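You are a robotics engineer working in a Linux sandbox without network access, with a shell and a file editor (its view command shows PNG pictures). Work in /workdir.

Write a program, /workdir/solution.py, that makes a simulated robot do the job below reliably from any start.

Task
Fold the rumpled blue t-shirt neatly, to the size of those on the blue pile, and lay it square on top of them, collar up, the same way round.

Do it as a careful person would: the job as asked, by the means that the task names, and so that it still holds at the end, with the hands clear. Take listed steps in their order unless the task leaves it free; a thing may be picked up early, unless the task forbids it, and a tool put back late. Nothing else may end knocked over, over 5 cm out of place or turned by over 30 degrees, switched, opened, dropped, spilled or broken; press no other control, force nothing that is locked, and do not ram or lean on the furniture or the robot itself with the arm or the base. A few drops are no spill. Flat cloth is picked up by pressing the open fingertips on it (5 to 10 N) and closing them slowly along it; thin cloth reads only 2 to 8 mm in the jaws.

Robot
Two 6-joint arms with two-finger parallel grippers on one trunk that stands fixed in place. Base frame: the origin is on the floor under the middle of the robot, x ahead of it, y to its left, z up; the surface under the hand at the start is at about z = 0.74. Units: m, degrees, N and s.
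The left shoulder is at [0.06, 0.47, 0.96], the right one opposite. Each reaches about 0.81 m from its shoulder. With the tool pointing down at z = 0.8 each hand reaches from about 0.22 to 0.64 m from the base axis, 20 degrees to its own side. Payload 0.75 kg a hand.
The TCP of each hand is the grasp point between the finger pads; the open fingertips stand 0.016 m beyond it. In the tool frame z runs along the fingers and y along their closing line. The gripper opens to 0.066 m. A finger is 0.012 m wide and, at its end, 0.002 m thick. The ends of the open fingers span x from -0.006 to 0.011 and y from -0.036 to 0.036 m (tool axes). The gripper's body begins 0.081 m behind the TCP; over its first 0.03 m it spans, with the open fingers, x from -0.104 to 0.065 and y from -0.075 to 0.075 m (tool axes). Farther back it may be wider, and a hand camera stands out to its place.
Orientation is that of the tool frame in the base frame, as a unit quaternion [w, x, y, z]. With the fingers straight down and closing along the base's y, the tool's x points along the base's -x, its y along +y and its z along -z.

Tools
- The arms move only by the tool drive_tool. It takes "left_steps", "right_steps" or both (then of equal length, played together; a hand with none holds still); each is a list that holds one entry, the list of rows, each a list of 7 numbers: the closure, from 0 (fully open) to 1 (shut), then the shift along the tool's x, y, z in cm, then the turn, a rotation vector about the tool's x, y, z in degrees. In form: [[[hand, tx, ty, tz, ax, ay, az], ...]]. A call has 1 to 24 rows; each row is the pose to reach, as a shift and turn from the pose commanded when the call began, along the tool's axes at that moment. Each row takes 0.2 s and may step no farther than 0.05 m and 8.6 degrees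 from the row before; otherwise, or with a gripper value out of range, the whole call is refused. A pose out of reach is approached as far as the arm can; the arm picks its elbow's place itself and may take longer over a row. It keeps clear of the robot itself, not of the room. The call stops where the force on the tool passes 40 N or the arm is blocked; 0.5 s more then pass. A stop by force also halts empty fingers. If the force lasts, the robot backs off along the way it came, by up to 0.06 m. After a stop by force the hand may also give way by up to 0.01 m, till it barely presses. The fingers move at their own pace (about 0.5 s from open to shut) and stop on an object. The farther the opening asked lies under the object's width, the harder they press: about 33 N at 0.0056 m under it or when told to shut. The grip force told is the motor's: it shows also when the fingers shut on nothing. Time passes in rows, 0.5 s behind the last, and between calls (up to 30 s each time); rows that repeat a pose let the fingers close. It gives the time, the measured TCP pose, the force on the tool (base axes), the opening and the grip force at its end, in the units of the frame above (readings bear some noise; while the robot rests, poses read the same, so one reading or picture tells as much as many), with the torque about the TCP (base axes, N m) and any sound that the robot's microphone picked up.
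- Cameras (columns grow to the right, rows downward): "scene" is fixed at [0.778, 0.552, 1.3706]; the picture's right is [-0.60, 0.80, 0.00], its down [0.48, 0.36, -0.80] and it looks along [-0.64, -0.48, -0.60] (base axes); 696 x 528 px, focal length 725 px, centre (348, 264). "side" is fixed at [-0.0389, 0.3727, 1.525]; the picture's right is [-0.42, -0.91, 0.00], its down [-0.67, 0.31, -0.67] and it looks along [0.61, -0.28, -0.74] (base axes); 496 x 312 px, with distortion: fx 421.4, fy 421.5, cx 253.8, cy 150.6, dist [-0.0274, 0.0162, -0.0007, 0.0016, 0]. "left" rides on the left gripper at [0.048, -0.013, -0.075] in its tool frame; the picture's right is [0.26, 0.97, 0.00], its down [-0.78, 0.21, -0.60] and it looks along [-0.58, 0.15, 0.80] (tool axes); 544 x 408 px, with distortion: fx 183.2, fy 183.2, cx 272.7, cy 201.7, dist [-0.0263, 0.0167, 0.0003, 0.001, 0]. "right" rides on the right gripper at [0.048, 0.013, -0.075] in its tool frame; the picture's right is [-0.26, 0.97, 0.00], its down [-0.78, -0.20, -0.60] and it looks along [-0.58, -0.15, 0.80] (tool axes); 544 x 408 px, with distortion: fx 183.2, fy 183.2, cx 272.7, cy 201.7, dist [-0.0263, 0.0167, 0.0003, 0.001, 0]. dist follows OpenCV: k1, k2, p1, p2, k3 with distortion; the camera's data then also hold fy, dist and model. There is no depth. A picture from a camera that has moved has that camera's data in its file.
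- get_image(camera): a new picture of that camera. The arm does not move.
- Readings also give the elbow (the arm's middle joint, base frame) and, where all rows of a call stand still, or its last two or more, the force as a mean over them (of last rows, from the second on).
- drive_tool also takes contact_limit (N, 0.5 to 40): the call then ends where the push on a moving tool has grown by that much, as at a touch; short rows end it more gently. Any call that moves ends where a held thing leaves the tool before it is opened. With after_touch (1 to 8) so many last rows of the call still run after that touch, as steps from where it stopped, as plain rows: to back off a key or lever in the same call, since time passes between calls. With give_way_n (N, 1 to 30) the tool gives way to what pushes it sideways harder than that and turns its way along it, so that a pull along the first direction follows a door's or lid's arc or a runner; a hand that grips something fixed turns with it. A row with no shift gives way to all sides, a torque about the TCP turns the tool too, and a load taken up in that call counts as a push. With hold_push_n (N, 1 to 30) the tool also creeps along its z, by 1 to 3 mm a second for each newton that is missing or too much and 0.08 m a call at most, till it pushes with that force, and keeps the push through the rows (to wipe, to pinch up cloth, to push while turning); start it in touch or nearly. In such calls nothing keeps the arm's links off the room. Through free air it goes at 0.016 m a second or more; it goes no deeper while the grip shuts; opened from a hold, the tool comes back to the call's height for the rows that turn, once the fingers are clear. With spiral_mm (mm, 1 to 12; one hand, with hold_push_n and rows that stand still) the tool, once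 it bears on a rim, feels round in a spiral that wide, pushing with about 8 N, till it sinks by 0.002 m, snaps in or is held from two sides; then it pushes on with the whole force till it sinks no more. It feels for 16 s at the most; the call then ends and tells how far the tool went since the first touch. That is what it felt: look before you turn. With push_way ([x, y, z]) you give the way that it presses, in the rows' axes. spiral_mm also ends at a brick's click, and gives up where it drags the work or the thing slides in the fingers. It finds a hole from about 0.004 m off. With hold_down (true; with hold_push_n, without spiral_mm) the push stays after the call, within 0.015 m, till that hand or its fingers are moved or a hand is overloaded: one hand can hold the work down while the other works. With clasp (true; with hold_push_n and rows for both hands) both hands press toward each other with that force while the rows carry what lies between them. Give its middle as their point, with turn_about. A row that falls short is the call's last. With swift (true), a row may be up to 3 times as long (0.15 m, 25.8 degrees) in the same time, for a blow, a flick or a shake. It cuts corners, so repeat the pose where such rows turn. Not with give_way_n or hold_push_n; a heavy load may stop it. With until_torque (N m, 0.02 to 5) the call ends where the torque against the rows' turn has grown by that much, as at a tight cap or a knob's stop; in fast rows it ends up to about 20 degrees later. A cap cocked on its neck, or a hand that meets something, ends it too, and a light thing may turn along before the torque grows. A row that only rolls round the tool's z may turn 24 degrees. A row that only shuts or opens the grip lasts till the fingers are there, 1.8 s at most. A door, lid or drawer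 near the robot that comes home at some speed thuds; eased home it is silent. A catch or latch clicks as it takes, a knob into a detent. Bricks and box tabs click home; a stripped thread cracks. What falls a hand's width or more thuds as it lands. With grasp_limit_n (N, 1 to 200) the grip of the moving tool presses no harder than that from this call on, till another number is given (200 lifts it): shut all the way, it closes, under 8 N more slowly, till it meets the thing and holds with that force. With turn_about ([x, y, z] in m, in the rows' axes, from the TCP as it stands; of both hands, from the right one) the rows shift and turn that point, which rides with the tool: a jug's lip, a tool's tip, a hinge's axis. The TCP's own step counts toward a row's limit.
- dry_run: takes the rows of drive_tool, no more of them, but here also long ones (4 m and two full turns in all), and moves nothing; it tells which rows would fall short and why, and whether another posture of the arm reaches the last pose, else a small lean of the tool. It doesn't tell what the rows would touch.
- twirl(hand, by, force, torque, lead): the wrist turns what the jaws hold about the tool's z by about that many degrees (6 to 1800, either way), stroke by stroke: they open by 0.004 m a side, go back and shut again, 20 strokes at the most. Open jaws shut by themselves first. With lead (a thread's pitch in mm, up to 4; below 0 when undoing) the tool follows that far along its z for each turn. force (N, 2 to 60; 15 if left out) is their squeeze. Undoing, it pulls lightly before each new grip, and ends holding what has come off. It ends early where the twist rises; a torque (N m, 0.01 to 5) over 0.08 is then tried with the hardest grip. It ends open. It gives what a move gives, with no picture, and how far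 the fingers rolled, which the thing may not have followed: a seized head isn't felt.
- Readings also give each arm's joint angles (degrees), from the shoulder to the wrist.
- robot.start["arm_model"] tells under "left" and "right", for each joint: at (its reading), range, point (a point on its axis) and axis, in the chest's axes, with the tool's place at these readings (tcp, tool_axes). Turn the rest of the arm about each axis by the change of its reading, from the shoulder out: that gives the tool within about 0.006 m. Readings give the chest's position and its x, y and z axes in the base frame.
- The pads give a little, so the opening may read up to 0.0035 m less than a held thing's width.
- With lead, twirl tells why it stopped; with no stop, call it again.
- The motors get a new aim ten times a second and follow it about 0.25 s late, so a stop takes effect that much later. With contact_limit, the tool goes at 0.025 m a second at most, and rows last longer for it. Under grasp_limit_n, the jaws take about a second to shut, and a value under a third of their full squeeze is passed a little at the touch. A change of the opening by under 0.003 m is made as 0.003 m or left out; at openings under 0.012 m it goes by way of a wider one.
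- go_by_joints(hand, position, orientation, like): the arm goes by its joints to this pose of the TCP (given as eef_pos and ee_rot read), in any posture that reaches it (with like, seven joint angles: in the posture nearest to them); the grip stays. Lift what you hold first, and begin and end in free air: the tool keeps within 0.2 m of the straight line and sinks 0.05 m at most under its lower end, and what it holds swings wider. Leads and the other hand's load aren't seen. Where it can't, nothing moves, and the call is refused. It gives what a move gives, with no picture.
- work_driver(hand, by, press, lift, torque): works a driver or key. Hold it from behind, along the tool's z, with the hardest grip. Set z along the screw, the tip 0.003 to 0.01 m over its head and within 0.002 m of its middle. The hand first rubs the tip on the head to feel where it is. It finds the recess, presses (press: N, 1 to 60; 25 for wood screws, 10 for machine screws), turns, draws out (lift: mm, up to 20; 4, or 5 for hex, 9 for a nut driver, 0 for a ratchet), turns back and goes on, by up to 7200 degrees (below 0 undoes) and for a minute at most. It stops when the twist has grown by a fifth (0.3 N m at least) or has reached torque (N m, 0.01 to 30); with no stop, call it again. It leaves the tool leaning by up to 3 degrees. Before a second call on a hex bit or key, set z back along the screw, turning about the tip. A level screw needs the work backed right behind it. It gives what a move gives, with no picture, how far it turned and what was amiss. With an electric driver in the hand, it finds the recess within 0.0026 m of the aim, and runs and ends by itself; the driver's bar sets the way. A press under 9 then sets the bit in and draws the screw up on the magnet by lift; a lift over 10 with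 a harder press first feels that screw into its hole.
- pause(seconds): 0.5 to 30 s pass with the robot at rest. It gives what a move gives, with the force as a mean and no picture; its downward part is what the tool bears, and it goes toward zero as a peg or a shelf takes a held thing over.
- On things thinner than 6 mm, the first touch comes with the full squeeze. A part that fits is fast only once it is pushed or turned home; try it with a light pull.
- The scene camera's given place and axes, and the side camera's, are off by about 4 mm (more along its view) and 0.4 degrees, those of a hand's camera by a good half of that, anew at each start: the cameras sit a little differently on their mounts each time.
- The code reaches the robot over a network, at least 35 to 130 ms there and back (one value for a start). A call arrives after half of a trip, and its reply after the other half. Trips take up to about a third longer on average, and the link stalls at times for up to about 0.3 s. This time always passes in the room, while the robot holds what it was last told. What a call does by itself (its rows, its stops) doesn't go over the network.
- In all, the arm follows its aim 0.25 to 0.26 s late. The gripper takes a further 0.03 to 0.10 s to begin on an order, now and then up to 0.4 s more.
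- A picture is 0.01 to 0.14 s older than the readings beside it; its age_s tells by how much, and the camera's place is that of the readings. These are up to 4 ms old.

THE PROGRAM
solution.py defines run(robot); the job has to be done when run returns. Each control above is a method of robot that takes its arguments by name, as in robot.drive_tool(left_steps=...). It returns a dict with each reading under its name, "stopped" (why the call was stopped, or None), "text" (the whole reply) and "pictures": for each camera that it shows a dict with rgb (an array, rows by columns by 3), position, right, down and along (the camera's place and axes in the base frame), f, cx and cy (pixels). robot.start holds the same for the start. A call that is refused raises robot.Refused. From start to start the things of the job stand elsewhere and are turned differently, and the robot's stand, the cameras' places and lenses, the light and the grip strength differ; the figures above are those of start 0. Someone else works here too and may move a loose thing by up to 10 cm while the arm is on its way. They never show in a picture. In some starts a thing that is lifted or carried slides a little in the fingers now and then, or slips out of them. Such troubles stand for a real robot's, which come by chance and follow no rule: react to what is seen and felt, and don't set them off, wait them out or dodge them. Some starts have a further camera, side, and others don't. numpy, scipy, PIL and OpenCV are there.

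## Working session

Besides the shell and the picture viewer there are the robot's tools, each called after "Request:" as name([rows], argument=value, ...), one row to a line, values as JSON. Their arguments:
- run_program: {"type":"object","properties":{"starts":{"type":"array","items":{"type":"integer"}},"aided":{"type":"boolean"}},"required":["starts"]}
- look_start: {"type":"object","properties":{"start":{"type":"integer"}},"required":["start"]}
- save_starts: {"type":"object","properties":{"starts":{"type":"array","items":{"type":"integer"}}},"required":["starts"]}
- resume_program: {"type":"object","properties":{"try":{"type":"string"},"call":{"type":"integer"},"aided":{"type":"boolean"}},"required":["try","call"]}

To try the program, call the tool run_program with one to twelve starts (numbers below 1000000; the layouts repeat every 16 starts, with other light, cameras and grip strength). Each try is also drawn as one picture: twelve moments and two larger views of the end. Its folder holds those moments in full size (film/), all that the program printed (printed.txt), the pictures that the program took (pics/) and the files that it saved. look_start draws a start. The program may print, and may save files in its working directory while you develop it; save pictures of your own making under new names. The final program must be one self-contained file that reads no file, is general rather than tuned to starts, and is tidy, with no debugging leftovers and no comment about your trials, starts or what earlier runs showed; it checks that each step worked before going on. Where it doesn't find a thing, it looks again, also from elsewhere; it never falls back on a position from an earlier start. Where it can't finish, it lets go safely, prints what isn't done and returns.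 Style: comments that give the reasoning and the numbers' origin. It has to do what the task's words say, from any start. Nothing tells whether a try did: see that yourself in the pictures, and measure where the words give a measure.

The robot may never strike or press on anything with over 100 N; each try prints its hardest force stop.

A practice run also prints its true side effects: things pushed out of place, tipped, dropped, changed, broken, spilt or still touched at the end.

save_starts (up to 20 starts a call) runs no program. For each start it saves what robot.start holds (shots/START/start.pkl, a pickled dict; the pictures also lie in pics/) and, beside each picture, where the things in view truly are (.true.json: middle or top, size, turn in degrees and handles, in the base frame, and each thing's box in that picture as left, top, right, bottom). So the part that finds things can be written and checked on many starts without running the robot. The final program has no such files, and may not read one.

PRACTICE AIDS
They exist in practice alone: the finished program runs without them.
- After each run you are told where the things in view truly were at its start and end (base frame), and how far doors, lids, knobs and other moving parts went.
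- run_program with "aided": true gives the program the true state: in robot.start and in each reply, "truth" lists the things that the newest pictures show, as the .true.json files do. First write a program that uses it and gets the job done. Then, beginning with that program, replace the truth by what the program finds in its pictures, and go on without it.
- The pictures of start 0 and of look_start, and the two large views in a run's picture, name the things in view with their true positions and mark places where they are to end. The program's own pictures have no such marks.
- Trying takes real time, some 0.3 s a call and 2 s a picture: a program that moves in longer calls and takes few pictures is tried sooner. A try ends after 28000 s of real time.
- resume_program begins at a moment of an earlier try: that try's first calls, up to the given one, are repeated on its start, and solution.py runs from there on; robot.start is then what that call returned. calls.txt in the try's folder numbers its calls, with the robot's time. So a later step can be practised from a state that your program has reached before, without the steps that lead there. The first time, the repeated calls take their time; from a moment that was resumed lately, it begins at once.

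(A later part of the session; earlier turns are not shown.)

```bash
cd /workdir && cat src/c_see.py
```

```text
# ------------------------------------------------------------------------------------------------ seeing

class View:
    """A hand camera's picture, sorted into cloth, print and what the fingers hide.

    The hand truly points some degrees from where it is read. `error` is that turn about the TCP; it stays
    nearly the same in the axes of the wrist (the tool without its roll), so one look helps the next.
    """

    def __init__(self, picture, hand, tip, axes, wrist_error, white=None):
        self.hand = hand
        self.place = np.array(picture['position'], float)
        self.axes = np.array([picture['right'], picture['down'], picture['along']], float).T
        self.lens = np.array([[picture['f'], 0, picture['cx']],
                              [0, picture.get('fy', picture['f']), picture['cy']], [0, 0, 1]], float)
        self.dist = np.array(picture.get('dist', [0] * 5), float)
        self.pivot = tip - TIP * axes[:, 2]
        forward = np.cross([*unit(bearing(hand, tip - HAND * axes[:, 2]) + 90), 0], axes[:, 2])
        forward /= np.linalg.norm(forward)
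        self.wrist = np.array([forward, np.cross(axes[:, 2], forward), axes[:, 2]]).T
        self.error = self.wrist @ wrist_error
        self.rgb = cv2.GaussianBlur(picture['rgb'].astype(np.float32), (0, 0), 0.8) + 1
        self.white = self.table_colour() if white is None else white
        self.sort_pixels()

    def pose(self, error=None):
        fix = turn(self.error if error is None else error)
        return self.pivot + fix @ (self.place - self.pivot), fix @ self.axes

    def rays(self, pixels):
        flat = cv2.undistortPoints(np.array(pixels, np.float64).reshape(-1, 1, 2), self.lens, self.dist)[:, 0]
        return raised(flat, 1.0)

    def on_table(self, rays):
        place, axes = self.pose()
        way = rays @ axes.T
        return place[:2] + way[:, :2] * ((TABLE_Z - place[2]) / np.minimum(way[:, 2], -1e-3))[:, None]

    def project(self, points):
        """Pixels by OpenCV's lens model; points far outside the field of view land off the picture."""
        place, axes = self.pose()
        local = (points - place) @ axes
        x, y = (local[..., i] / np.maximum(local[..., 2], 1e-6) for i in (0, 1))
        r2 = np.minimum(x * x + y * y, 5)
        k1, k2, p1, p2, k3 = self.dist
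        k = 1 + r2 * (k1 + r2 * (k2 + r2 * k3))
        u = (x * k + 2 * p1 * x * y + p2 * (r2 + 2 * x * x)) * self.lens[0, 0] + self.lens[0, 2]
        v = (y * k + p1 * (r2 + 2 * y * y) + 2 * p2 * x * y) * self.lens[1, 1] + self.lens[1, 2]
        return np.where((r2 < 5)[..., None], np.stack([u, v], -1), -99).astype(np.float32)

    def sample(self, image, points):
        return cv2.remap(image.astype(np.float32), self.project(points), None, cv2.INTER_LINEAR)

    def table_colour(self):
        """The white table gives the camera's brightness and colour cast."""
        seen = self.sample(self.rgb, raised(GRID[100:375:5, 95:595:5], TABLE_Z)).reshape(-1, 3)
        seen = seen[seen.min(1) > 0.5]
        level = seen.min(1)
        return np.median(seen[level >= 0.85 * np.percentile(level, 95)], 0)

    def sort_pixels(self):
        red, green, blue = np.moveaxis(self.rgb / self.white, -1, 0)
        self.light = (red + green + blue) / 3
        self.blueness = (blue - red) / (blue + red)     # 0 on the table, about 0.3 on the shirts
        self.print = (self.blueness < -0.15) & (green > 0.6)
        # The black fingers rise from the picture's lower edge to a wedge about its middle.
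        dark = ndimage.binary_opening((blue < 0.42) & ((self.blueness < 0.22) | (blue < 0.2)), np.ones((5, 5)))
        v, u = np.indices(red.shape)
        side, down = np.abs(u - self.lens[0, 2]) / self.lens[0, 0], (v - self.lens[1, 2]) / self.lens[1, 1]
        dark &= down > np.maximum(-0.32 + 0.2 * side, 2.0 * (side - 0.95))
        self.hidden = ndimage.binary_dilation(np.maximum.accumulate(dark, 0), iterations=4)
        self.cloth = ((self.blueness > 0.15) | self.print) & ~self.hidden

    def rim_pixels(self):
        """Sub-pixel points where the plain table top ends, and the directions in which it gets brighter."""
        level = np.log(cv2.GaussianBlur(self.light, (0, 0), 1.0))
        du, dv = (cv2.Sobel(level, cv2.CV_32F, *order) / 8 for order in ((1, 0), (0, 1)))
        slope = np.hypot(du, dv)
        taken = ndimage.binary_dilation(self.cloth, iterations=4) | self.hidden
        plain = (np.abs(self.blueness) < 0.08) & (self.light > 0.6) & ~taken
        bright = slope[plain & (self.light > 0.85)]
        grain = max(0.008, 3.5 * np.median(bright)) if len(bright) else 0.008
        labels, _ = ndimage.label(ndimage.binary_opening(plain & (slope < grain), np.ones((3, 3))))
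        u, v = self.project(raised(GRID[140:350:5, 120:570:5], TABLE_Z)).reshape(-1, 2).astype(int).T
        inside = (u >= 0) & (v >= 0) & (u < level.shape[1]) & (v < level.shape[0])
        votes = np.bincount(labels[v[inside], u[inside]], minlength=1)
        top = np.isin(labels, [label for label in np.nonzero(votes >= 8)[0] if label])
        v, u = np.nonzero((slope > grain) & ~taken & ndimage.binary_dilation(top, iterations=7))
        pixels, here = np.c_[u, v].astype(float), slope[v, u]
        inward = np.c_[du[v, u], dv[v, u]] / here[:, None]

        def at(image, steps):
            return ndimage.map_coordinates(image, (pixels + steps * inward)[:, ::-1].T, order=1)
        ahead, behind = at(slope, 1), at(slope, -1)
        keep = (here > ahead) & (here >= behind) & (np.maximum(at(top * 1.0, 5), at(top * 1.0, 8)) > 0.5)
        peak = 0.5 * (ahead - behind) / np.maximum(2 * here - ahead - behind, 1e-9)
        return (pixels + inward * peak[:, None])[keep], inward[keep]

    def table_edges(self):
        """Rays to each straight edge of the table that shows: {(base axis, outward sign): rays}."""
        pixels, inward = self.rim_pixels()
        if len(pixels) < 30:
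            return {}
        rays = self.rays(pixels)
        spots = self.on_table(rays)
        normals = spin(self.on_table(self.rays(pixels + spin(inward, 90))) - spots, 90)
        normals *= (np.sign(np.sum(normals * (spots - self.on_table(self.rays(pixels + inward))), 1))
                    / (np.linalg.norm(normals, axis=1) + 1e-9))[:, None]
        edges, chance = {}, np.random.default_rng(0)
        for axis, sign, low, high in ((0, -1, 0.1, 0.42), (0, 1, 0.72, 1.3), (1, -1, -0.95, -0.35), (1, 1, 0.45, 1.0)):
            chosen = rays[(sign * normals[:, axis] > 0.9) & (spots[:, axis] > low) & (spots[:, axis] < high)]
            if len(chosen) >= 30:       # the line through two of them that most others lie on
                lines = np.cross(*chosen[chance.integers(len(chosen), size=(2, 300))])
                lines /= np.linalg.norm(lines[:, :2], axis=1)[:, None] + 1e-12
                near = (np.abs(lines @ chosen.T) * self.lens[0, 0] < 0.8) & (np.abs(lines).sum(1) > 0.5)[:, None]
                best = near[np.argmax(near.sum(1))]
                if best.sum() >= 30:
                    edges[axis, sign] = chosen[best]
        return edges


def calibrate(views, table, doubt):
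    """Turns the views, by about `doubt` degrees, so that the table's edges come out square and in one place.

    `table` holds the edges' coordinates; those that it lacks are found along the way.
    """
    edges = [view.table_edges() for view in views]
    pairs = [(index, side) for index, found in enumerate(edges) for side in found]
    new = sorted({side for _, side in pairs} - set(table))
    prior = np.concatenate([view.error for view in views])

    def misfit(values, index, side):
        """Pixels between the edge as seen and as it should show."""
        where = table[side] if side in table else values[len(prior) + new.index(side)]
        place, axes = views[index].pose(values[3 * index:3 * index + 3])
        line = np.cross([where, where, TABLE_Z] - place, np.eye(3)[1 - side[0]]) @ axes
        return edges[index][side][::3] @ line / np.linalg.norm(line[:2]) * views[index].lens[0, 0]

    def misfits(values):
        return np.concatenate([(values[:len(prior)] - prior) / doubt] + [misfit(values, *pair) for pair in pairs])

    first = np.r_[prior, [np.median(np.concatenate([view.on_table(found[side])[:, side[0]]
                                                    for view, found in zip(views, edges) if side in found]))
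                          for side in new]]
    while True:
        values = least_squares(misfits, first, loss='soft_l1').x
        spread = [np.sqrt(np.mean(misfit(values, *pair) ** 2)) for pair in pairs]
        if max(spread, default=0) < 3:
            break
        pairs.pop(int(np.argmax(spread)))       # that line was something else in the room
    for index, view in enumerate(views):
        view.error = values[3 * index:3 * index + 3]
    table.update(zip(new, values[len(prior):]))


class Plan:
    """The table from above, true for things at height z.

    `cloth` and `print` are +1 on these, -1 beside them and 0 where no view shows the table.
    """

    def __init__(self, views, z, table):
        points, total, weight = raised(GRID, z), 0, 1e-9
        for view in views:
            seen = view.sample(np.dstack([view.cloth, view.print, ~view.hidden]), points)
            way = points - view.pose()[0]
            # Steep views count most, as a wrong height or tilt shifts them least.
            share = (way[..., 2] ** 2 / np.sum(way ** 2, -1)) ** 3
            share *= np.minimum(ndimage.distance_transform_edt(seen[..., 2] > 0.99) / 10, 1)
            total, weight = total + share[..., None] * (2 * seen[..., :2] - 1), weight + share
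        # Blue things beyond the table are none of the job; cloth may hang a little over the near edges.
        inside = ((GRID > [table[0, -1] - 0.02, table[1, -1] - 0.03]) & (GRID < [table[0, 1] - 0.03, table[1, 1]])).all(-1)
        self.cloth, self.print = np.where(inside, np.moveaxis(total, -1, 0) / weight, -1)


def read(field, points):
    return ndimage.map_coordinates(field, np.moveaxis((points - GRID_ORIGIN) / CELL, -1, 0), order=1).astype(np.float32)


def window(field, frame, low, high):
    """The field in a frame's own axes, between two corners given in cells."""
    return read(field, frame.at(*CELL * np.mgrid[low[0]:high[0] + 1, low[1]:high[1] + 1]))


def locate(field, line, guess, reach, swing, depth=0.016):
    """Fits an outline, the thing on its left, within `reach` and `swing` of a guess.

    Gives the frame and the score: 1 if the field is +1 for `depth` inside the line and -1 as far outside.
    """
    low, high = np.floor((line.min(0) - depth) / CELL).astype(int), np.ceil((line.max(0) + depth) / CELL).astype(int)
    cells = CELL * np.moveaxis(np.mgrid[low[0]:high[0] + 1, low[1]:high[1] + 1], 0, -1)
    pattern, nearest = np.zeros(cells.shape[:2], np.float32), np.full(cells.shape[:2], depth)
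    for start, end in zip(line, line[1:]):
        along, across = np.moveaxis(Frame(start, heading(end - start)).own(cells), -1, 0)
        beside = (along >= 0) & (along <= np.linalg.norm(end - start)) & (np.abs(across) < nearest)
        pattern[beside], nearest[beside] = np.clip(across[beside] / CELL, -1, 1), np.abs(across[beside])

    def best(frame, margin):
        scores = cv2.matchTemplate(window(field, frame, low - margin, high + margin), pattern, cv2.TM_CCORR)
        cell = np.unravel_index(np.argmax(scores), scores.shape)
        return Frame(frame.at(*CELL * (np.array(cell) - margin)), frame.angle), scores.max() / np.abs(pattern).sum()

    frame, _ = max((best(Frame(guess.origin, guess.angle + angle), round(reach / CELL))
                    for angle in np.linspace(-swing, swing, swing + 1)), key=lambda found: found[1])
    return max((best(Frame(frame.origin, frame.angle + angle), 5) for angle in np.linspace(-2, 2, 9)),
               key=lambda found: found[1])


def drift(plan, close, spot):
    """The shift that takes the plan round a spot to where a close view shows it, and how well they then agree."""
    radius, margin = np.array([45, 45]), 15     # cells: 9 cm are compared, at shifts of up to 3 cm
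    near = np.exp(-np.sum((CELL * np.mgrid[-45:46, -45:46]) ** 2, 0) / (2 * 0.035 ** 2))
    seen = window(close.cloth, Frame(spot, 0), -radius, radius) * near.astype(np.float32)
    expected = window(plan.cloth, Frame(spot, 0), -radius - margin, radius + margin)
    agreement = 1 + (cv2.matchTemplate(expected, seen, cv2.TM_CCORR)
                     - cv2.matchTemplate(np.abs(expected), np.abs(seen), cv2.TM_CCORR)) / (np.abs(seen).sum() + 1e-9)
    shifts = -CELL * np.moveaxis(np.mgrid[-margin:margin + 1, -margin:margin + 1], 0, -1)
    # Along a straight edge all shifts agree alike; a small toll on their length picks the shortest.
    cell = np.unravel_index(np.argmax(agreement - 40 * np.sum(shifts ** 2, -1)), agreement.shape)
    return shifts[cell], agreement[cell]


def patches(mask):
    """The connected parts of a mask that are large enough for a shirt, largest first."""
    labels, _ = ndimage.label(ndimage.binary_fill_holes(ndimage.binary_opening(mask, iterations=2)))
    areas = np.bincount(labels.ravel()) * CELL ** 2
    return [labels == label for label in np.argsort(-areas) if label and areas[label] > 0.02]


def extreme(points, angle):
    reach = points @ unit(angle)
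    return points[reach > reach.max() - 0.002].mean(0)


class Eyes:
    """Takes the hand cameras round the table."""

    # Two places for each hand (tip, axes) whose views together hold the whole table and its four edges.
    POSTS = {'left': [([0.36, 0.33, 1.13], tool(-15)), ([0.45, 0.30, 1.20], tool(-15, 20, 0))],
             'right': [([0.36, -0.14, 1.10], tool(15, 5, 50)), ([0.45, -0.14, 1.18], tool(15, 24, 25))]}

    def __init__(self, arms):
        self.arms = arms
        self.table = {}
        self.wrist_error = {hand: np.zeros(3) for hand in SIDE}
        self.white = {}

    def view(self, hand, white=None):
        picture = self.arms.robot.get_image(camera=hand)['pictures'][hand]
        view = View(picture, hand, *self.arms.pose(hand), self.wrist_error[hand], white)
        self.white[hand] = view.white
        return view

    def close_up(self, hand):
        """A plan from low over the cloth, where too little of the table may show to give its colour."""
        return self.plan([self.view(hand, self.white[hand])], CLOTH_Z)

    def survey(self, posts=None):
        """Views from each post in turn. The fingers are shut, as they then hide least."""
        posts, arms, views = posts or self.POSTS, self.arms, []
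        for stage in zip(*posts.values()):
            arms.move({hand: [arms.clear(hand), Way(tip, axes, 0)] for hand, (tip, axes) in zip(posts, stage)})
            views += [self.view(hand) for hand in posts]
        known = len(self.table) == 4
        calibrate(views, self.table, 0.7 if known else 3.0)
        if len(self.table) < 4:
            raise Setback("the table's edges were not all seen")
        if not known:
            self.wrist_error = {hand: np.mean([view.wrist.T @ view.error for view in views if view.hand == hand], 0)
                                for hand in SIDE}
        return views

    def plan(self, views, z):
        return Plan(views, z, self.table)
```

```bash
cd /workdir && cat src/d_pile.py
```

```text
# ---------------------------------------------------------------------------------------------- the pile

def neckline(right, left):
    """The outline of collar and shoulders between two distances from the shirt's middle."""
    up, across = np.r_[NECKLINE[:0:-1] * [1, -1], NECKLINE].T
    steps = np.unique(np.clip(across, right, left))
    return np.c_[np.interp(steps, across, up), steps]


def slid(centre, angle, spot, way, length):
    """Where a push at `spot` along `way` (in the pile's own axes) leaves the pile once its middle has gone `length`.

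    A slowly pushed slab turns by the push's moment over the square of its radius of gyration, here 0.121 m.
    """
    turned = np.degrees(length * (spot[..., 0] * way[..., 1] - spot[..., 1] * way[..., 0]) / 0.121 ** 2)
    return centre + spin(way, angle + turned / 2) * (length * np.sinc(turned / 360))[..., None], angle + turned


class Pile:
    """Keeps track of the pile, and slides it with the right hand's shut fingertips."""

    def __init__(self, arms, eyes):
        self.arms, self.eyes = arms, eyes
        self.frame = None       # its middle, and the way to its collar
        self.home = None        # set while it is pushed out of its place
        self.rim_z = 0.768      # seen from aside, its outline lies between its bottom and its top
        top = neckline(-PILE_HALF[1], PILE_HALF[1]) + [PILE_HALF[0], 0]
        self.outline = np.r_[top, PILE_HALF * [[-1, 1], [-1, -1]], top[:1]]

    def find(self, views):
        plan = self.eyes.plan([view for view in views if view.hand == 'right'], self.rim_z)
        frame, score = locate(plan.cloth, self.outline, self.frame, 0.12, 20) if self.frame else (None, 0)
        if score < 0.6:     # search round each print; on the pile it lies 0.03 m below the middle
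            labels, count = ndimage.label(ndimage.binary_dilation(plan.print > 0, iterations=6))
            for label in range(1, count + 1):
                spot = GRID[labels == label].mean(0)
                for angle in (0, 90, 180, -90) if np.sum(labels == label) * CELL ** 2 > 0.005 else ():
                    found, fit = locate(plan.cloth, self.outline, Frame(spot + 0.03 * unit(angle), angle), 0.04, 45)
                    if fit > score and found.own(spot)[0] < 0:
                        frame, score = found, fit
        say('pile', frame and frame.origin, frame and frame.angle, 'score', score)  #D
        if score < 0.4:     # a shirt on top blurs the outline
            raise Setback('the pile is not to be seen')
        self.frame = frame

    def covers(self, points):
        return (np.abs(self.frame.own(points)) < PILE_HALF + 0.014).all(-1)

    def is_at(self, goal, slack=1):
        return (np.linalg.norm(self.frame.origin - goal.origin) < 0.022 * slack
                and abs(self.frame.angle - goal.angle) < 7 * slack)

    def best_push(self, goal, left_limit):
        """The first of the three pushes that come nearest to the goal, by a beam search; None if no push helps."""
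        # The lowest shirt lies 0.007 m nearer to the collar than the outline. Pushes keep off the corners, where fingers slip.
        faces = [((up, -side * PILE_HALF[1]), (0, side)) for side in (1, -1) for up in np.linspace(-0.10, 0.10, 9)]
        faces += [((0.007 - end * PILE_HALF[0], left), (end, 0)) for end in (1, -1) for left in np.linspace(-0.09, 0.09, 7)]
        pushes = [(*faces[0], 0)] + [(*face, length) for face in faces for length in np.arange(0.02, 0.10, 0.01)]
        spot, way, length = (np.array(part, float) for part in zip(*pushes))
        corners = self.outline[[0, -4, -3, -2]]
        centres, angles = self.frame.origin[None], np.array([self.frame.angle])
        costs, firsts = np.zeros(1), None
        for _ in range(3):
            total = costs[:, None] + 0.05 * length + 0.007 * (length > 0)
            for share in (0, 0.5, 1):
                centre, angle = slid(centres[:, None], angles[:, None], spot, way, share * length)
                # The fingers stay within reach and off the shirt; the pile stays on the table and off the robot.
                tip = centre + spin(spot - 0.025 * way, angle)
                excess = [np.linalg.norm(tip - SHOULDER['right'][:2], axis=-1) - 0.655, NEAREST_X + 0.01 - tip[..., 0],
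                          tip[..., 1] + 0.03 - left_limit]
                if share:
                    rim = centre[..., None, :] + spin(corners, angle[..., None])
                    excess += [rim[..., 1].max(-1) - max(left_limit, -0.085), NEAREST_X - 0.05 - rim[..., 0].min(-1),
                               self.eyes.table[1, -1] - 0.05 - rim[..., 1].min(-1)]
                total = total + np.maximum(excess, 0).sum(0) * (length > 0)
            miss = np.hypot(np.linalg.norm(centre - goal.origin, axis=-1), 0.12 * np.radians(angle - goal.angle))
            i, j = np.unravel_index(np.argsort(total + miss, axis=None)[:400], total.shape)
            centres, angles, costs = centre[i, j], angle[i, j], total[i, j]
            firsts = j if firsts is None else np.where(firsts[i], firsts[i], j)
        return (spot[firsts[0]], way[firsts[0]], length[firsts[0]]) if firsts[0] else None

    def push(self, spot, way, length):
        arms, start = self.arms, self.frame
        halfway = Frame(*slid(start.origin, start.angle, spot, way, length / 2))
        flip = 180 * round((bearing('right', halfway.at(*spot)) - halfway.angle - heading(way)) / 180)

        def pose(share, back, z):
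            frame = Frame(*slid(start.origin, start.angle, spot, way, share * length))
            tip, toward = raised(frame.at(*spot - back * way), z), frame.angle + heading(way)
            # Leaning, the fingers touch the lowest shirt only; near the platform the hand has no room for that.
            lean = 15 * (np.clip((tip[0] - NEAREST_X) / 0.06, 0, 1) if unit(toward)[0] > 0.3 else 1)
            return Way(tip, tool(toward + flip, lean, toward), 0)

        arms.move({'right': [arms.clear('right'), pose(0, 0.04, TABLE_Z + 0.14)]})
        arms.move({'right': [pose(0, 0.04, TABLE_Z + 0.025)]}, 0.02)
        z = TABLE_Z + 0.01 - np.clip(arms.lag('right')[2], -0.01, 0.015)
        arms.move({'right': [pose(0, 0.04, z)] + [pose(share, 0.008, z) for share in np.linspace(0, 1, 7)]}, 0.015)
        self.frame = Frame(*slid(start.origin, start.angle, spot, way, length))
        arms.move({'right': [pose(1, 0.04, TABLE_Z + 0.02), pose(1, 0.045, TABLE_Z + 0.14)]}, 0.03)

    def slide_to(self, goal, left_limit):
        """Pushes and looks in turn, keeping to the right of y = left_limit."""
        for _ in range(7):
            push = None if self.is_at(goal) else self.best_push(goal, left_limit)
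            say('push', push, 'goal', goal.origin, goal.angle, 'limit', left_limit)  #D
            if not push:
                break
            self.home = self.home or self.frame
            self.push(*push)
            self.find(self.eyes.survey({'right': Eyes.POSTS['right']}))
        if not self.is_at(goal, slack=2):
            raise Setback('the pile has not slid to its place')

    def go_home(self):
        if self.home:
            self.slide_to(self.home, np.inf)
            self.home = None
```

```bash
cd /workdir && head -c 29000 src/e_job.py
```

```text
# --------------------------------------------------------------------------------------------- the shirt

def rumpled_marks(cells):
    """The heading across the rumpled shirt, its far hem corner, and a spot on the sleeve at its other end."""
    along = np.linalg.eigh(np.cov(cells.T))[1][:, 1]
    frame = Frame([0, 0], heading(along * np.sign(along[1])) - 90)
    far, left = frame.own(cells).T
    # Its far side is nearly straight, and gives the heading better than its bulk does.
    steps = np.arange(left.min() + 0.05, left.max() - 0.05, 0.005)
    slope = theilslopes([far[np.abs(left - step) < 0.003].max() for step in steps], steps)[0]
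    yaw = frame.angle - np.degrees(np.arctan(slope)) - 2.2
    shoulder, cuff = extreme(cells, yaw - 123), extreme(cells, yaw - 43)
    return yaw, extreme(cells, yaw + 32), shoulder + 0.25 * (cuff - shoulder)


class Pack:
    """The shirt where it lies folded in half, front up, with the fold toward the robot."""

    def __init__(self, plan, mask):
        cells, printed = GRID[mask], GRID[mask & (plan.print > 0)]
        lower_edge = np.array([(0.08, 1), (0, 1), (0, -1), (0.08, -1)]) * [1, SHIRT_WIDTH / 2]
        foot, score = locate(plan.cloth, lower_edge, Frame(cells.mean(0) - 0.17 * unit(-12), -12), 0.11, 28, depth=0.03)
        self.found = score > 0.6 and len(printed) > 0
        self.frame = Frame(foot.at(2 * PILE_HALF[0], 0), foot.angle)
        front, fit = locate(plan.print, PRINT, self.frame, 0.1, 12, depth=0.008)
        # The collar lies open if the neckline shows where the print says it should.
        collar, match = locate(plan.cloth, neckline(-0.13, 0.13), front, 0.014, 6, depth=0.012)
        self.collar_shows = fit > 0.4 and match > 0.6
        if self.collar_shows:
            self.frame = Frame(collar.origin, heading(collar.origin - foot.origin))
        self.cells = self.frame.own(cells)
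        say('pack foot', foot.origin, foot.angle, score, 'front', front.origin, front.angle, fit, 'collar', collar.origin, collar.angle, match, 'axis', self.frame.angle, self.collar_shows, [round(self.length(u), 3) for u in (0.21, 0.137, 0, -0.137, -0.21)], 'print', len(printed) and self.frame.own(printed.mean(0)))  #D

    def length(self, left):
        """From the collar to the fold, so far to the left of the middle."""
        return -self.cells[np.abs(self.cells[:, 1] - left) < 0.008, 0].min(initial=0)

    def ready(self):
        """Square within 3 degrees, and about as long as the pile."""
        return (self.collar_shows and abs(self.length(FOOT_GRIP) - self.length(-FOOT_GRIP)) < 0.022
                and self.length(-PILE_HALF[1]) < 2 * PILE_HALF[0] + 0.013)


class Job:
    def __init__(self, robot):
        self.arms = Arms(robot)
        self.eyes = Eyes(self.arms)
        self.pile = Pile(self.arms, self.eyes)
        self.foot_hangs = 0
        self.laid = False

    @property
    def edge(self):
        return self.eyes.table[0, -1]

    def pinch(self, plan, grips, flat=SIDE, rows=2, least=0.001):
        """Pinches the cloth with each hand: {hand: (spot, yaw, least lean, gap)}. It should read `least` in the jaws.

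        From close above, the hand's camera shows where the cloth lies against the fingers, whatever the arm's error.
        That steers the hands that are to grip by a `flat` edge; raised edges show shifted, and serve only as a check.
        """
        arms, spots = self.arms, {hand: grip[0] for hand, grip in grips.items()}

        def over(height):
            return {hand: [Way(raised(spots[hand], TABLE_Z + height), pinching(hand, spots[hand], yaw, lean), gap)]
                    for hand, (_, yaw, lean, gap) in grips.items()}

        for attempt in range(3):
            arms.move(over(0.09), lean=False)
            arms.move(over(0.035), 0.025, lean=False)
            for hand in grips if attempt == 0 else ():
                shift, agreement = drift(plan, self.eyes.close_up(hand), spots[hand])
                say('pinch', hand, spots[hand], 'shift', shift, 'agree', agreement)  #D
                if agreement < 0.5:
                    raise Setback('the shirt does not lie where it was seen')
                spots[hand] = spots[hand] + shift * (hand in flat)
            for height in (0.02, 0.005):
                arms.move(over(height), 0.02, offset=True, lean=False)
            dbg_pic(*grips)  #D
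            arms.close_on_table(grips, rows)
            arms.holding |= {hand for hand in grips if not arms.empty(hand) and (arms.width(hand) >= least or attempt == 2)}
            grips = {hand: grip for hand, grip in grips.items() if hand not in arms.holding}
            if not grips:
                return
            arms.release({hand: [0, 0] for hand in grips})
        raise Setback('the fingers do not get hold of the cloth')

    def spread_out(self, plan, mask):
        """Lifts the shirt by its far side and draws it out over the table. The right hand keeps the sleeve."""
        arms = self.arms
        yaw, corner, sleeve = rumpled_marks(GRID[mask])
        say('marks', yaw, corner, sleeve, np.linalg.norm(corner - sleeve))  #D
        corner = corner - spin([0.002, 0.006], yaw)
        self.pinch(plan, {'left': (corner, yaw, 0, 0.05), 'right': (sleeve, yaw - 10, 0, 0.05)}, flat=['left'], rows=3)
        arms.move({hand: [Way(arms.tip(hand) + [0, 0, 0.1])] for hand in SIDE})
        # It hangs just in front of the table, as there is no height to clear it; 0.555 m apart, the grips are taut.
        front, ahead = self.edge - 0.03, tool(0)
        arms.move({'left': [Way([0.38, 0.53, 1.05], ahead), Way([0.33, 0.53, 1.34], ahead), Way([front, 0.555, 1.34], ahead)],
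                   'right': [Way([0.38, 0, 1.07], ahead), Way([0.33, 0, 1.37], ahead), Way([front, 0, 1.37], ahead)]})
        # The right hand runs out of reach at x = 0.68, so it stays up and draws the collar to 0.31 m from the edge.
        height, hem = 0.917 + (self.edge - 0.125) / 0.79, min(self.edge + 0.54, 0.775)
        paths = {'left': [[front, 0.555, 1.09], [self.edge + 0.18, 0.555, 0.93], [hem - 0.07, 0.555, 0.85]],
                 'right': [[front, 0, 1.12], [self.edge + 0.2, 0, height - 0.02], [0.667, 0, height]]}
        arms.move({hand: [Way(tip, ahead) for tip in path] for hand, path in paths.items()})
        arms.move({'left': [Way([hem, 0.555, TABLE_Z + 0.035], ahead)], 'right': [Way([0.677, 0, 0.95], ahead)]}, 0.03)
        arms.release({'left': [-0.01, 0.02]})

    def take_near_shoulder(self):
        """Pinches the free shoulder with the left hand. Gives that grip's distance from the shirt's middle."""
        plan = self.eyes.plan(self.eyes.survey({'left': [([0.40, 0.33, 1.13], tool(-15)), ([0.36, 0.16, 1.08], tool(-30, 5))]}),
                              CLOTH_Z)
        dbg_pic('scene')  #D
        plan.cloth[self.pile.covers(GRID)] = 0
        frame, score = locate(plan.cloth, neckline(-0.26, 0.07), Frame([self.edge + 0.31, -0.03], -90), 0.15, 45)
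        say('neckline', frame.origin, frame.angle, score)  #D
        if score < 0.6:
            raise Setback('the collar has not come to lie open')
        for out in np.arange(0.235, 0.15, -0.005):
            spot = frame.at(np.interp(out, *NECKLINE.T[::-1]) - 0.01, -out)
            if spot[0] > max(NEAREST_X, self.edge + 0.018):
                break
        self.pinch(plan, {'left': (spot, frame.angle + 105, 0, 0.045)})
        return out

    def fold_in_half(self, out):
        """Hangs the shirt by its shoulders, lays its lower half down toward the robot and its upper half on that."""
        arms = self.arms
        upper = 0.266                   # from the grips to the fold: the pile's length less the shoulders' slope
        fold = max(NEAREST_X + 0.015, self.edge + 0.035)
        hem = fold + 0.565 - upper      # the grips hang 0.60 m over the hem, which is dragged by 0.035 m
        # The right hand holds its sleeve 0.29 m from the middle, where the shirt is shorter. It goes as far left as it can.
        longer = {'left': 0.003 + 0.4 * (0.235 - out), 'right': -0.029}
        y = {'right': SHOULDER['right'][1] + np.sqrt(0.68 ** 2 - (hem - 0.07) ** 2)}
        y['left'] = y['right'] + 0.29 + out
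        say('half: fold', fold, 'hem', hem, 'upper', upper, 'y', y, 'out', out)  #D

        def path(*points):
            """Waypoints from (x, height over the table), each hand's farther from the table along the cloth."""
            return {hand: [Way([x + longer[hand] * max(x - fold, 0) * slant / np.hypot(max(x - fold, 0) * slant, z), y[hand],
                                TABLE_Z + z + longer[hand] * z / np.hypot(max(x - fold, 0) * slant, z)], tool(-90))
                           for x, z, slant in points] for hand in SIDE}

        arms.move({'left': [Way(arms.tip('left') + [0, 0, 0.08])]})
        top = path((0.50, 0.64, 0))
        arms.move({'left': [Way([0.28, 0.13, 1.10], tool(-30)), Way([0.36, y['left'] - 0.08, 1.33], tool(-65))] + top['left'],
                   'right': [Way([0.60, -0.03, 1.15], tool(-30)), Way([0.54, y['right'], 1.31], tool(-65))] + top['right']})
        arms.move(path((hem - 0.01, 0.64, 0)), 0.015)
        dbg_pic('scene')  #D
        arms.move(path((hem - 0.045, 0.57, 0)), 0.03)
        arms.follow(path((hem - 0.16, 0.46, 0), (fold - 0.035, upper + 0.02, 0)), 0.03)
        dbg_pic('scene')  #D
        arms.follow(path((fold - 0.035, upper - 0.005, 0), (fold + 0.1, upper - 0.08, 1), (fold + upper - 0.06, 0.09, 1),
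                         (fold + upper, 0.025, 1)), 0.03)
        arms.release({hand: [0.02, 0] for hand in SIDE})

    def hang_by_foot(self, plan, pack):
        """Hangs the pack by its fold and lays it down, collar first. The new fold runs through the two grips."""
        arms = self.arms
        lengths = {hand: pack.length(side * FOOT_GRIP) for hand, side in SIDE.items()}
        wanted = min(2 * PILE_HALF[0] - 0.007, *lengths.values()) if pack.collar_shows else np.inf
        inside = {hand: 0.008 + np.clip(length - wanted, 0, 0.05) for hand, length in lengths.items()}
        spots = {hand: pack.frame.at(inside[hand] - lengths[hand], side * FOOT_GRIP) for hand, side in SIDE.items()}
        say('foot', inside, spots)  #D
        self.pinch(plan, {hand: (spots[hand], pack.frame.angle - 90 * side, 0, 0.045) for hand, side in SIDE.items()})
        self.foot_hangs += 1
        middle, half = (arms.tip('left') + arms.tip('right')) / 2, np.linalg.norm(arms.tip('left') - arms.tip('right')) / 2 + 0.003
        # The pack lands turned toward the right hand, and as far from the pile as lets that hand reach its shoulder (0.70 m).
        angle = -25
        x = max(NEAREST_X, self.edge) - spin([0, -FOOT_GRIP], angle)[0]
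        shoulder = Frame([x, 0], angle).at(0.31, -PILE_HALF[1]) - SHOULDER['right'][:2]
        foot = Frame([x, np.sqrt(0.70 ** 2 - shoulder[0] ** 2) - shoulder[1]], angle)
        end = 0.006 + 0.7 * np.mean(list(inside.values()))

        def held(frame, z):
            return {hand: Way(raised(frame.at(0, side * half), TABLE_Z + z), tool(frame.angle - 90 * side)) for hand, side in SIDE.items()}

        def path(*points):
            return both(held(Frame(foot.at(end + up, 0), angle), z) for up, z in points)

        arms.move({hand: [Way(arms.tip(hand) + [0, 0, 0.06])] for hand in SIDE}, 0.035)
        arms.move(both([held(Frame(middle[:2] + 0.12 * unit(pack.frame.angle), pack.frame.angle), 0.27),
                        *(held(Frame(foot.at(end + up, 0), angle), z) for up, z in ((0.28, 0.44), (0.345, 0.43)))]), 0.035)
        dbg_pic('scene')  #D
        arms.move(path((0.345, 0.37)), 0.02)
        arms.follow(path((0.29, 0.325), (0.15, 0.185), (0.015, 0.05), (0, 0.02)))
        arms.release({hand: [0, 0] for hand in SIDE})

    def lay_on_pile(self, plan, pack):
        """Hangs the pack by the line of its right-hand fold and lays it on the pile: left side first, then back over that."""
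        arms, pile = self.arms, self.pile.frame
        line, angle = -PILE_HALF[1], pack.frame.angle
        length = pack.length(line)
        # The right hand closes square to the shoulder's edge. One finger starts on the table, the other over the hidden hem.
        yaw = {'left': -90, 'right': 70}
        gap = np.clip(0.047 + 2 * (length - 2 * PILE_HALF[0]), 0.047, FULL_GAP) if self.foot_hangs < 2 else FULL_GAP
        if VARIANT % 2: gap = FULL_GAP  #D
        spot = pack.frame.at(np.interp(-line, *NECKLINE.T[::-1]), line) - (gap / 2 - 0.014) * unit(angle + yaw['right'] - 90)
        self.pinch(plan, {'right': (spot, angle + yaw['right'], 0, gap)}, rows=3)
        self.pinch(plan, {'left': (pack.frame.at(0.008 - length, line), angle + yaw['left'], 12, 0.045)})
        middle, span = (arms.tip('left') + arms.tip('right')) / 2, np.linalg.norm(arms.tip('left') - arms.tip('right')) + 0.002
        say('span', span, 'L', length, 'gap', gap, 'v', VARIANT % 4)  #D

        def aloft(*points):
            return {hand: [Way(raised(Frame([x, y], turned).at(-side * span / 2, 0), z), tool(turned + yaw[hand]))
                           for x, y, z, turned in points] for hand, side in SIDE.items()}

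        def above(*points):
            """Waypoints from (left of the pile's middle, height over its top, lean of the right hand)."""
            ways = {hand: [] for hand in SIDE}
            for left, z, lean in points:
                # High over the pile, both hands keep back as far as the left one needs to reach.
                ups = 0.008 - length / 2 - np.arange(0, 0.06, 0.002)
                reach = np.linalg.norm(raised(pile.at(ups, left), PILE_TOP + z) - SHOULDER['left'], axis=1)
                up = ups[np.argmin(np.maximum(reach, STRETCH - 0.004))]
                ways['left'].append(Way(raised(pile.at(up, left), PILE_TOP + z), tool(pile.angle + yaw['left'])))
                ways['right'].append(Way(raised(pile.at(up + span, left), PILE_TOP + z), tool(pile.angle + yaw['right'], lean, pile.angle + (90, 180)[VARIANT // 2 % 2])))
            return ways

        arms.move({hand: [Way(arms.tip(hand) + [0, 0, 0.06])] for hand in SIDE}, 0.03)
        dbg_pic('scene', 'side', 'right')  #D
        arms.move(aloft((middle[0], middle[1] + 0.01, 1.02, angle), (middle[0], middle[1] + 0.03, 1.14, angle - 10),
                        (0.42, -0.03, 1.31, -45)), 0.03)
        dbg_pic('scene', 'side')  #D
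        arms.move(above((-0.10, 0.54, 0)), 0.02)
        arms.robot.pause(seconds=1.0)
        dbg_pic('scene', 'side', 'left')  #D
        arms.move(above((-0.09, 0.505, 0)), 0.025)
        arms.follow(above((0, 0.415, 0)))
        dbg_pic('left', 'right')  #D
        arms.follow(above((0.08, 0.335, 0), (0.154, 0.255, 0)))
        dbg_pic('scene', 'side', 'left', 'right')  #D
        arms.follow(above((0.112, 0.185, 0), (0.024, 0.097, 10), (-0.065, 0.049, 20), (line + 0.015, 0.025, 30)))
        dbg_pic('side', 'left', 'right')  #D
        self.laid, self.pile.rim_z = True, PILE_TOP
        arms.release({hand: -0.02 * unit(pile.angle + 90) for hand in SIDE})
        say('laid on', pile.origin, pile.angle)  #D
        arms.move({'left': [Way([0.38, 0.05, 1.02], tool(-40, 10), 0), Way(*Eyes.POSTS['left'][0])]})

    def stack_faults(self):
        """Looks down on the pile and names what is amiss with the shirt on it."""
        pile = self.pile.frame
        posts = [(raised(pile.origin + [ahead, 0], 1.16), tool(0)) for ahead in (-0.1, 0.06)]
        plan = self.eyes.plan(self.eyes.survey({'right': posts}), PILE_TOP + 0.015)
        front, score = locate(plan.print, PRINT, Frame(pile.at(PILE_HALF[0], 0), pile.angle), 0.1, 20, depth=0.008)
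        shift = pile.own(front.at(*PRINT[:3].mean(0))) - PRINT[:3].mean(0) - [PILE_HALF[0], 0]
        overhang = max(((np.abs(pile.own(GRID[mask])) - PILE_HALF).max() for mask in patches(plan.cloth > 0)), default=0)
        say('stack', shift, front.angle - pile.angle, score, 'overhang', overhang)  #D
        checks = {'its front does not show on top': score < 0.3, 'it lies off the middle': np.abs(shift).max() > 0.025,
                  'it lies askew': abs(front.angle - pile.angle) > 8, 'it sticks out over the pile': overhang > 0.025}
        return [fault for fault, found in checks.items() if found]

    def next_step(self):
        views = self.eyes.survey()
        self.pile.find(views)
        plan = self.eyes.plan(views, CLOTH_Z)
        plan.cloth[self.pile.covers(GRID)] = 0
        masks = patches(plan.cloth > 0)
        if not masks:
            raise Setback('the shirt is not to be seen')
        pack = Pack(plan, masks[0])
        turned = Frame([0.35 + 0.4 * self.edge, -0.305], -79)
        if not pack.found:
            self.spreads = getattr(self, 'spreads', 0) + 1  #D
            if self.spreads > 2: raise SystemExit  #D
            self.pile.go_home()
            self.spread_out(plan, masks[0])
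            self.fold_in_half(self.take_near_shoulder())
        elif not self.pile.is_at(turned, slack=2):
            self.pile.slide_to(turned, GRID[masks[0]][:, 1].min())
        elif not pack.ready() and self.foot_hangs < 2:
            self.hang_by_foot(plan, pack)
        else:
            self.lay_on_pile(plan, pack)

    def let_go(self):
        """Lays what the hands still hold down in the middle of the table, and takes them away open."""
        arms = self.arms
        held, arms.holding = arms.holding, set()
        if any(arms.tip(hand)[2] > TABLE_Z + 0.05 for hand in held):
            middle = np.mean([arms.tip(hand) for hand in held], 0)
            place = np.array([0.45, 0.15 + 0.15 * np.mean([SIDE[hand] for hand in held])])
            with suppress(Setback):
                arms.move({hand: [Way(raised(place + (arms.tip(hand) - middle)[:2], z), tool(heading(spin(arms.aim[hand][1][:2, 1], -90))))
                                  for z in (middle[2], TABLE_Z + 0.05)] for hand in held})
        with suppress(Setback):
            arms.release({hand: [0, 0] for hand in SIDE if hand in held or arms.tip(hand)[2] < TABLE_Z + 0.1})

    def attempt(self, step):
        """Runs a step and gives its result. After a setback, the hands are left empty and clear."""
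        try:
            return step()
        except Setback as trouble:
            print('Setback:', trouble)
            say('SETBACK', trouble)  #D
            self.let_go()
        except SystemExit: self.stop = True  #D


def run(robot):
    robot = Logged(robot)  #D
    job = Job(robot)
    Logged.job = job  #D
    for _ in range(9):
        if getattr(job, 'stop', 0): break  #D
        if not job.laid:
            job.attempt(job.next_step)
    if job.laid: job.attempt(job.stack_faults); dbg_pic('scene', 'side')  #D
    for _ in range(2):
        job.attempt(job.pile.go_home)
    faults = job.attempt(job.stack_faults) if job.laid else ['it is not on the pile']
    if faults is None:
        print('The shirt was laid on the pile, but the result could not be checked.')
    elif faults:
        print('Not done with the shirt:', '; '.join(faults))
    else:
        print('The shirt lies folded on the pile.')
    if job.pile.home:
        print('Not done: the pile is not back in its place.')
```

```bash
cd /workdir && cat src/z_debug.py src/build.sh; ls dev; cat dev/stk.py dev/nv.py dev/t6.py
```

```text
import sys as _sys, time as _time, pickle as _pickle
np.set_printoptions(precision=3, suppress=True, linewidth=200, legacy='1.25')
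VARIANT = 0


def say(*a):
    open('dbg.txt', 'a').write(' '.join(str(round(x, 3)) if isinstance(x, float) else str(x) for x in a) + '\n')


def dbg_pic(*cams):
    for c in cams:
        try:
            Logged.me.get_image(camera=c)
        except Logged.me.Refused:
            pass


class Logged:
    job = None

    def __init__(s, robot):
        global VARIANT
        s.r, s.start, s.Refused, s.log, s.t0, s.n = robot, robot.start, robot.Refused, [], _time.time(), 0
        Logged.me = s
        VARIANT = int(robot.start['pictures']['left']['rgb'].astype(int).sum()) // 7 % 12
        say('variant', VARIANT)

    def __getattr__(s, what):
        def call(**k):
            names, f, paths = [], _sys._getframe(1), None
            while f:
                names.append(f.f_code.co_name)
                if f.f_code.co_name == 'drive': paths = f.f_locals['paths']
                f = f.f_back
            name = 'pic ' + k['camera'] if what == 'get_image' else 'look' if 'survey' in names else 'shut' if 'close_on_table' in names else \
                next((n for n in names if n in ('release', 'pinch', 'push', 'let_go', 'spread_out', 'fold_in_half', 'hang_by_foot', 'lay_on_pile')), names[2])
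            try:
                rep = getattr(s.r, what)(**k)
            except s.Refused as e:
                if what != 'get_image': say('REFUSED', name, what, str(e)[:200])
                raise
            s.n += 1
            aims = {h: (paths[h][-1][:2] if paths and h in paths else Logged.job.arms.aim[h]) for h in SIDE}
            s.log.append((s.n, name, {a: v for a, v in rep.items() if a != 'pictures'}, aims))
            _pickle.dump(s.log, open('log.pkl', 'wb'))
            if what != 'get_image':
                o = f"[{s.n} {name} t={rep.get('t')} real={_time.time() - s.t0:.0f}] {what if what != 'drive_tool' else ''} {(rep.get('stopped') or '')[:70]}"
                for h in SIDE:
                    if paths and h not in paths: continue
                    R = Rotation.from_quat(np.roll(rep[h + '_ee_rot'], -1)).as_matrix(); p = np.array(rep[h + '_eef_pos']) + TIP * R[:, 2]
                    o += f"\n    {h[0]} {p.round(3)} off {((p - aims[h][0]) * 1000).round(0)} F{np.round(rep[h + '_contact_force'])} w{rep[h + '_gripper_width']} " + ' '.join(v[:80] for a, v in rep.items() if a.startswith(h + ' hand'))
                    if paths:
                        w = min((float(slack(h, r[0], r[1][None, :, 2])[0]), i) for i, r in enumerate(paths[h]))
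                        if w[0] < 1.5: o += f'\n   !! slack {name} {h} {paths[h][w[1]][0]} {w[0]:.1f}'
                say(o)
            return rep
        return call
cd /workdir/src
if [ "$1" = final ]; then cat [a-y]_*.py | grep -v '#D$' > ../solution.py; else cat [a-z]_*.py > ../solution.py; fi
cat [a-z]_*.py > ../dev/cur.py
build.sh
cal.py
cur.py
e1.py
e10.py
e11.py
e2.py
e3.py
e4.py
e5.py
e6.py
e7.py
e8.py
e9.py
ev.py
ev2.py
ev3.py
feat.py
fin.py
geo.py
grip0.py
hang.py
hov.py
laid.py
last.py
lay.py
lib0.py
lib1.py
lib2.py
lib3.py
lw.py
m0.png
m1.png
m2.png
m3.png
mock.py
mock2.py
mont.py
mos.py
multi.py
nv.py
old_solution.py
pile.py
psim.py
ptrace.py
push.py
push2.py
pz.py
sc.py
see.py
seq.py
shape.py
sheet.py
sol_e11.py
src016
src017
stk.py
stk2.py
stk3.py
t1.py
t2.py
t3.py
t4.py
t5.py
t6.py
tab.py
tv.py
v.png
v2.png
w.png
zoom.py
zs.py
exec(open('/workdir/dev/nv.py').read())
import re
np.set_printoptions(precision=3,suppress=True,linewidth=220,legacy='1.25')
# the pack before the lay (P=1) or the stack right after it
ims=[]
for d in dirs(sys.argv[1]):
    t=open(d+'/dbg.txt').read(); m=re.search(r'laid on \[ *(\S+) +(\S+) *\] (\S+)\n\[(\d+)',t)
    if not m: continue
    cx,cy,a,n=map(float,m.groups()); L=[g for k,g in events(d) if k=='look' and g]; e=E(); e.group(L[0]); sl=re.findall(r'\nspan (.*)',t)[-1]
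    before=[g for g in L if g[0][3]<n][-1]; after=[g for g in L if g[0][3]>n][0]
    if os.environ.get('P'):
        V=e.group(before); cv=Canvas(V,0.745,BASE,(0.23,0.75),(-0.22,0.52),0.0012); cv.text(nm(d)); ims.append(cv.im)
        for p in re.findall(r'pinch \w+ \[ *(\S+) +(\S+) *\]',t)[-2:]: cv.dot(np.array(p,float))
        continue
    f=Frame([cx,cy],a); V=e.group([it for it in after if it[0]=='right'][:2]); cv=Canvas(V,float(os.environ.get('Z',0.795)),f,(-0.25,0.22),(-0.19,0.19),0.001,power=12); cv.line(f.at(*Pile(None,None).outline.T)); cv.text(nm(d)); cv.text(sl,1); ims.append(cv.im)
    lg=pickle.load(open(d+'/log.pkl','rb')); last=[x for x in lg if x[0]<n and x[1]=='lay_on_pile'][-1]
    for h in SIDE: cv.dot(pose_of(last[2],h)[0],(255,0,0),3)
    tr=[x for x in lg if x[0]<=after[1][3] and x[2].get('truth')]
    if tr:
        tr=tr[-1][2]['truth']; s=[x for x in tr if x['name']=='blue t-shirt'][0]; b=sorted([x for x in tr if x['name'].startswith('folded')],key=lambda x:-x['centre'][2])[0]; g=Frame(b['centre'][:2],b['yaw']+90-180*round((b['yaw']+90-a)/180))
        print(nm(d),sl,'| pile',f.origin,round(a),'true-mine',f.own(g.origin),round(g.angle-a,1),'| neck',g.own(np.array(s['neck'][:2])),'corners',*sorted(g.own(np.array(s['corners'])[:,:2]),key=lambda p:np.arctan2(p[1],p[0])),s['top_z'])
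        for c in s['corners']: cv.dot(c,(0,160,0),3)
        cv.dot(s['neck'],(0,160,0),3)
sheet(ims,int(sys.argv[2]))
import sys,glob,pickle,os,json,time
exec(open('/workdir/dev/cur.py').read())
sys.path.insert(0,'/workdir/dev')
from geo import load
def say(*a): print('     ',' '.join(str(round(x, 3)) if isinstance(x, float) else str(x) for x in a))
def dirs(run):
    ds=sorted([d for r in run.split(',') for d in glob.glob(f'/workdir/runs/{r}*')],key=lambda d:(d.split('/')[-1][:3],int(''.join(c for c in d.split('start')[-1].split('_')[0] if c.isdigit()))))
    if os.environ.get('S'): ds=[d for d in ds if d.split('start')[-1] in os.environ['S'].split(',')]
    return ds
def nm(d): return d.split('/')[-1].replace('_start',' s')
def events(d):
    """list of ('look',[(cam,file,reading)]) and ('pic',name of preceding call,(cam,file,reading))"""
    lg=pickle.load(open(d+'/log.pkl','rb')); fs={c:sorted(glob.glob(f'{d}/pics/*_{c}.png'))[1:] for c in('left','right','side','scene')}
    out=[]; prev=None; cur=None; last=None
    for e in lg:
        if e[1].startswith('pic'):
            c=e[1][4:]; f=fs[c].pop(0); it=(c,f,dict(prev,**e[2]),e[0])
            if cur is not None: cur.append(it)
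            else: out.append((last,[it]))
        elif e[1].startswith('look'):
            if cur is None or (last=='look' and len([x for x in cur if x[0]==cur[0][0]])>=2 and 0): cur=[]; out.append(('look',cur))
        else: cur=None
        if 'left_eef_pos' in e[2]: prev=e[2]; last=e[1]
    return out
def pose_of(r,h):
    R=Rotation.from_quat(np.roll(r[h+'_ee_rot'],-1)).as_matrix(); return np.array(r[h+'_eef_pos'])+TIP*R[:,2],R
class E(Eyes):
    def __init__(s): Eyes.__init__(s,None)
    def v(s,it,close=False):
        v=View(load(it[1]),it[0],*pose_of(it[2],it[0]),s.wrist_error[it[0]],s.white[it[0]] if close else None); s.white[it[0]]=v.white; return v
    def group(s,g):
        views=[s.v(it) for it in g if it[0] in SIDE]; known=len(s.table)==4
        calibrate(views,s.table,0.7 if known else 3.0)
        if not known: s.wrist_error={h:np.mean([v.wrist.T@v.error for v in views if v.hand==h],0) for h in SIDE}
        return views
class Canvas:
    def __init__(s,views,z,frame,up,left,res,power=4):
        s.f,s.up,s.left,s.res=frame,up,left,res
        U,W=np.meshgrid(np.arange(up[1],up[0],-res),np.arange(left[1],left[0],-res),indexing='ij'); pts=raised(frame.at(U,W),z); tot=0; wt=1e-9
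        for v in views:
            way=pts-v.pose()[0]; w=((v.sample(~v.hidden,pts)>0.99)*(way[...,2]**2/np.sum(way**2,-1))**power)[...,None]; tot=tot+w*v.sample(v.rgb,pts); wt=wt+w
        s.im=np.clip(tot/wt*1.05,0,255).astype(np.uint8).copy()
    def px(s,p):
        o=s.f.own(np.asarray(p,float)[...,:2]); return np.round(np.stack([(s.left[1]-o[...,1])/s.res,(s.up[1]-o[...,0])/s.res],-1)).astype(np.int32)
    def line(s,pts,c=(255,0,0)): cv2.polylines(s.im,[s.px(pts)],False,c,1)
    def dot(s,p,c=(255,0,0),r=2): cv2.circle(s.im,tuple(int(x) for x in s.px(p)),r,c,-1)
    def text(s,t,row=0): cv2.putText(s.im,t,(3,14+15*row),0,0.45,(255,0,0),1)
def sheet(ims,cols):
    ims=list(ims); h=max(i.shape[0] for i in ims); w=max(i.shape[1] for i in ims)
    ims=[np.pad(i,((0,h-i.shape[0]),(0,w-i.shape[1]),(0,0))) for i in ims]
    while len(ims)%cols: ims.append(np.zeros_like(ims[0]))
    cv2.imwrite(os.environ.get('O','/workdir/dev/v.png'),np.vstack([np.hstack(ims[i:i+cols]) for i in range(0,len(ims),cols)])[:,:,::-1])
BASE=Frame([0,0],0)
exec(open('/workdir/dev/nv.py').read())
np.set_printoptions(precision=3,suppress=True,linewidth=220,legacy='1.25')
def say(*a): S.append(a)
for d in dirs(sys.argv[1]):
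    L=[g for k,g in events(d) if k=='look' and len(g)>=4 and {'left','right'}<={x[0] for x in g}]; e=E(); print(nm(d))
    for i,g in enumerate(L):
        S=[]; V=e.group(g); P=Pile(None,e)
        try: P.find(V)
        except Setback: continue
        plan=e.plan(V,CLOTH_Z); plan.cloth[P.covers(GRID)]=0
        for ang in (0,-25) if i else (0,):
            if ang:
                f=Frame([0.29,-0.05],0); pts=f.origin+spin(GRID-f.origin-[0,0.06],-ang); plan.cloth=read(plan.cloth+1,pts)-1; plan.print=read(plan.print+1,pts)-1
            m=patches(plan.cloth>0)
            if m:
                t=time.time(); k=Pack(plan,m[0]); a=S[-1]; print('   ',i,ang,'foot',a[1],a[2],round(a[3],2),'axis',round(k.frame.angle,1),k.found,k.collar_shows,k.ready(),a[-3],round(time.time()-t,1))
```

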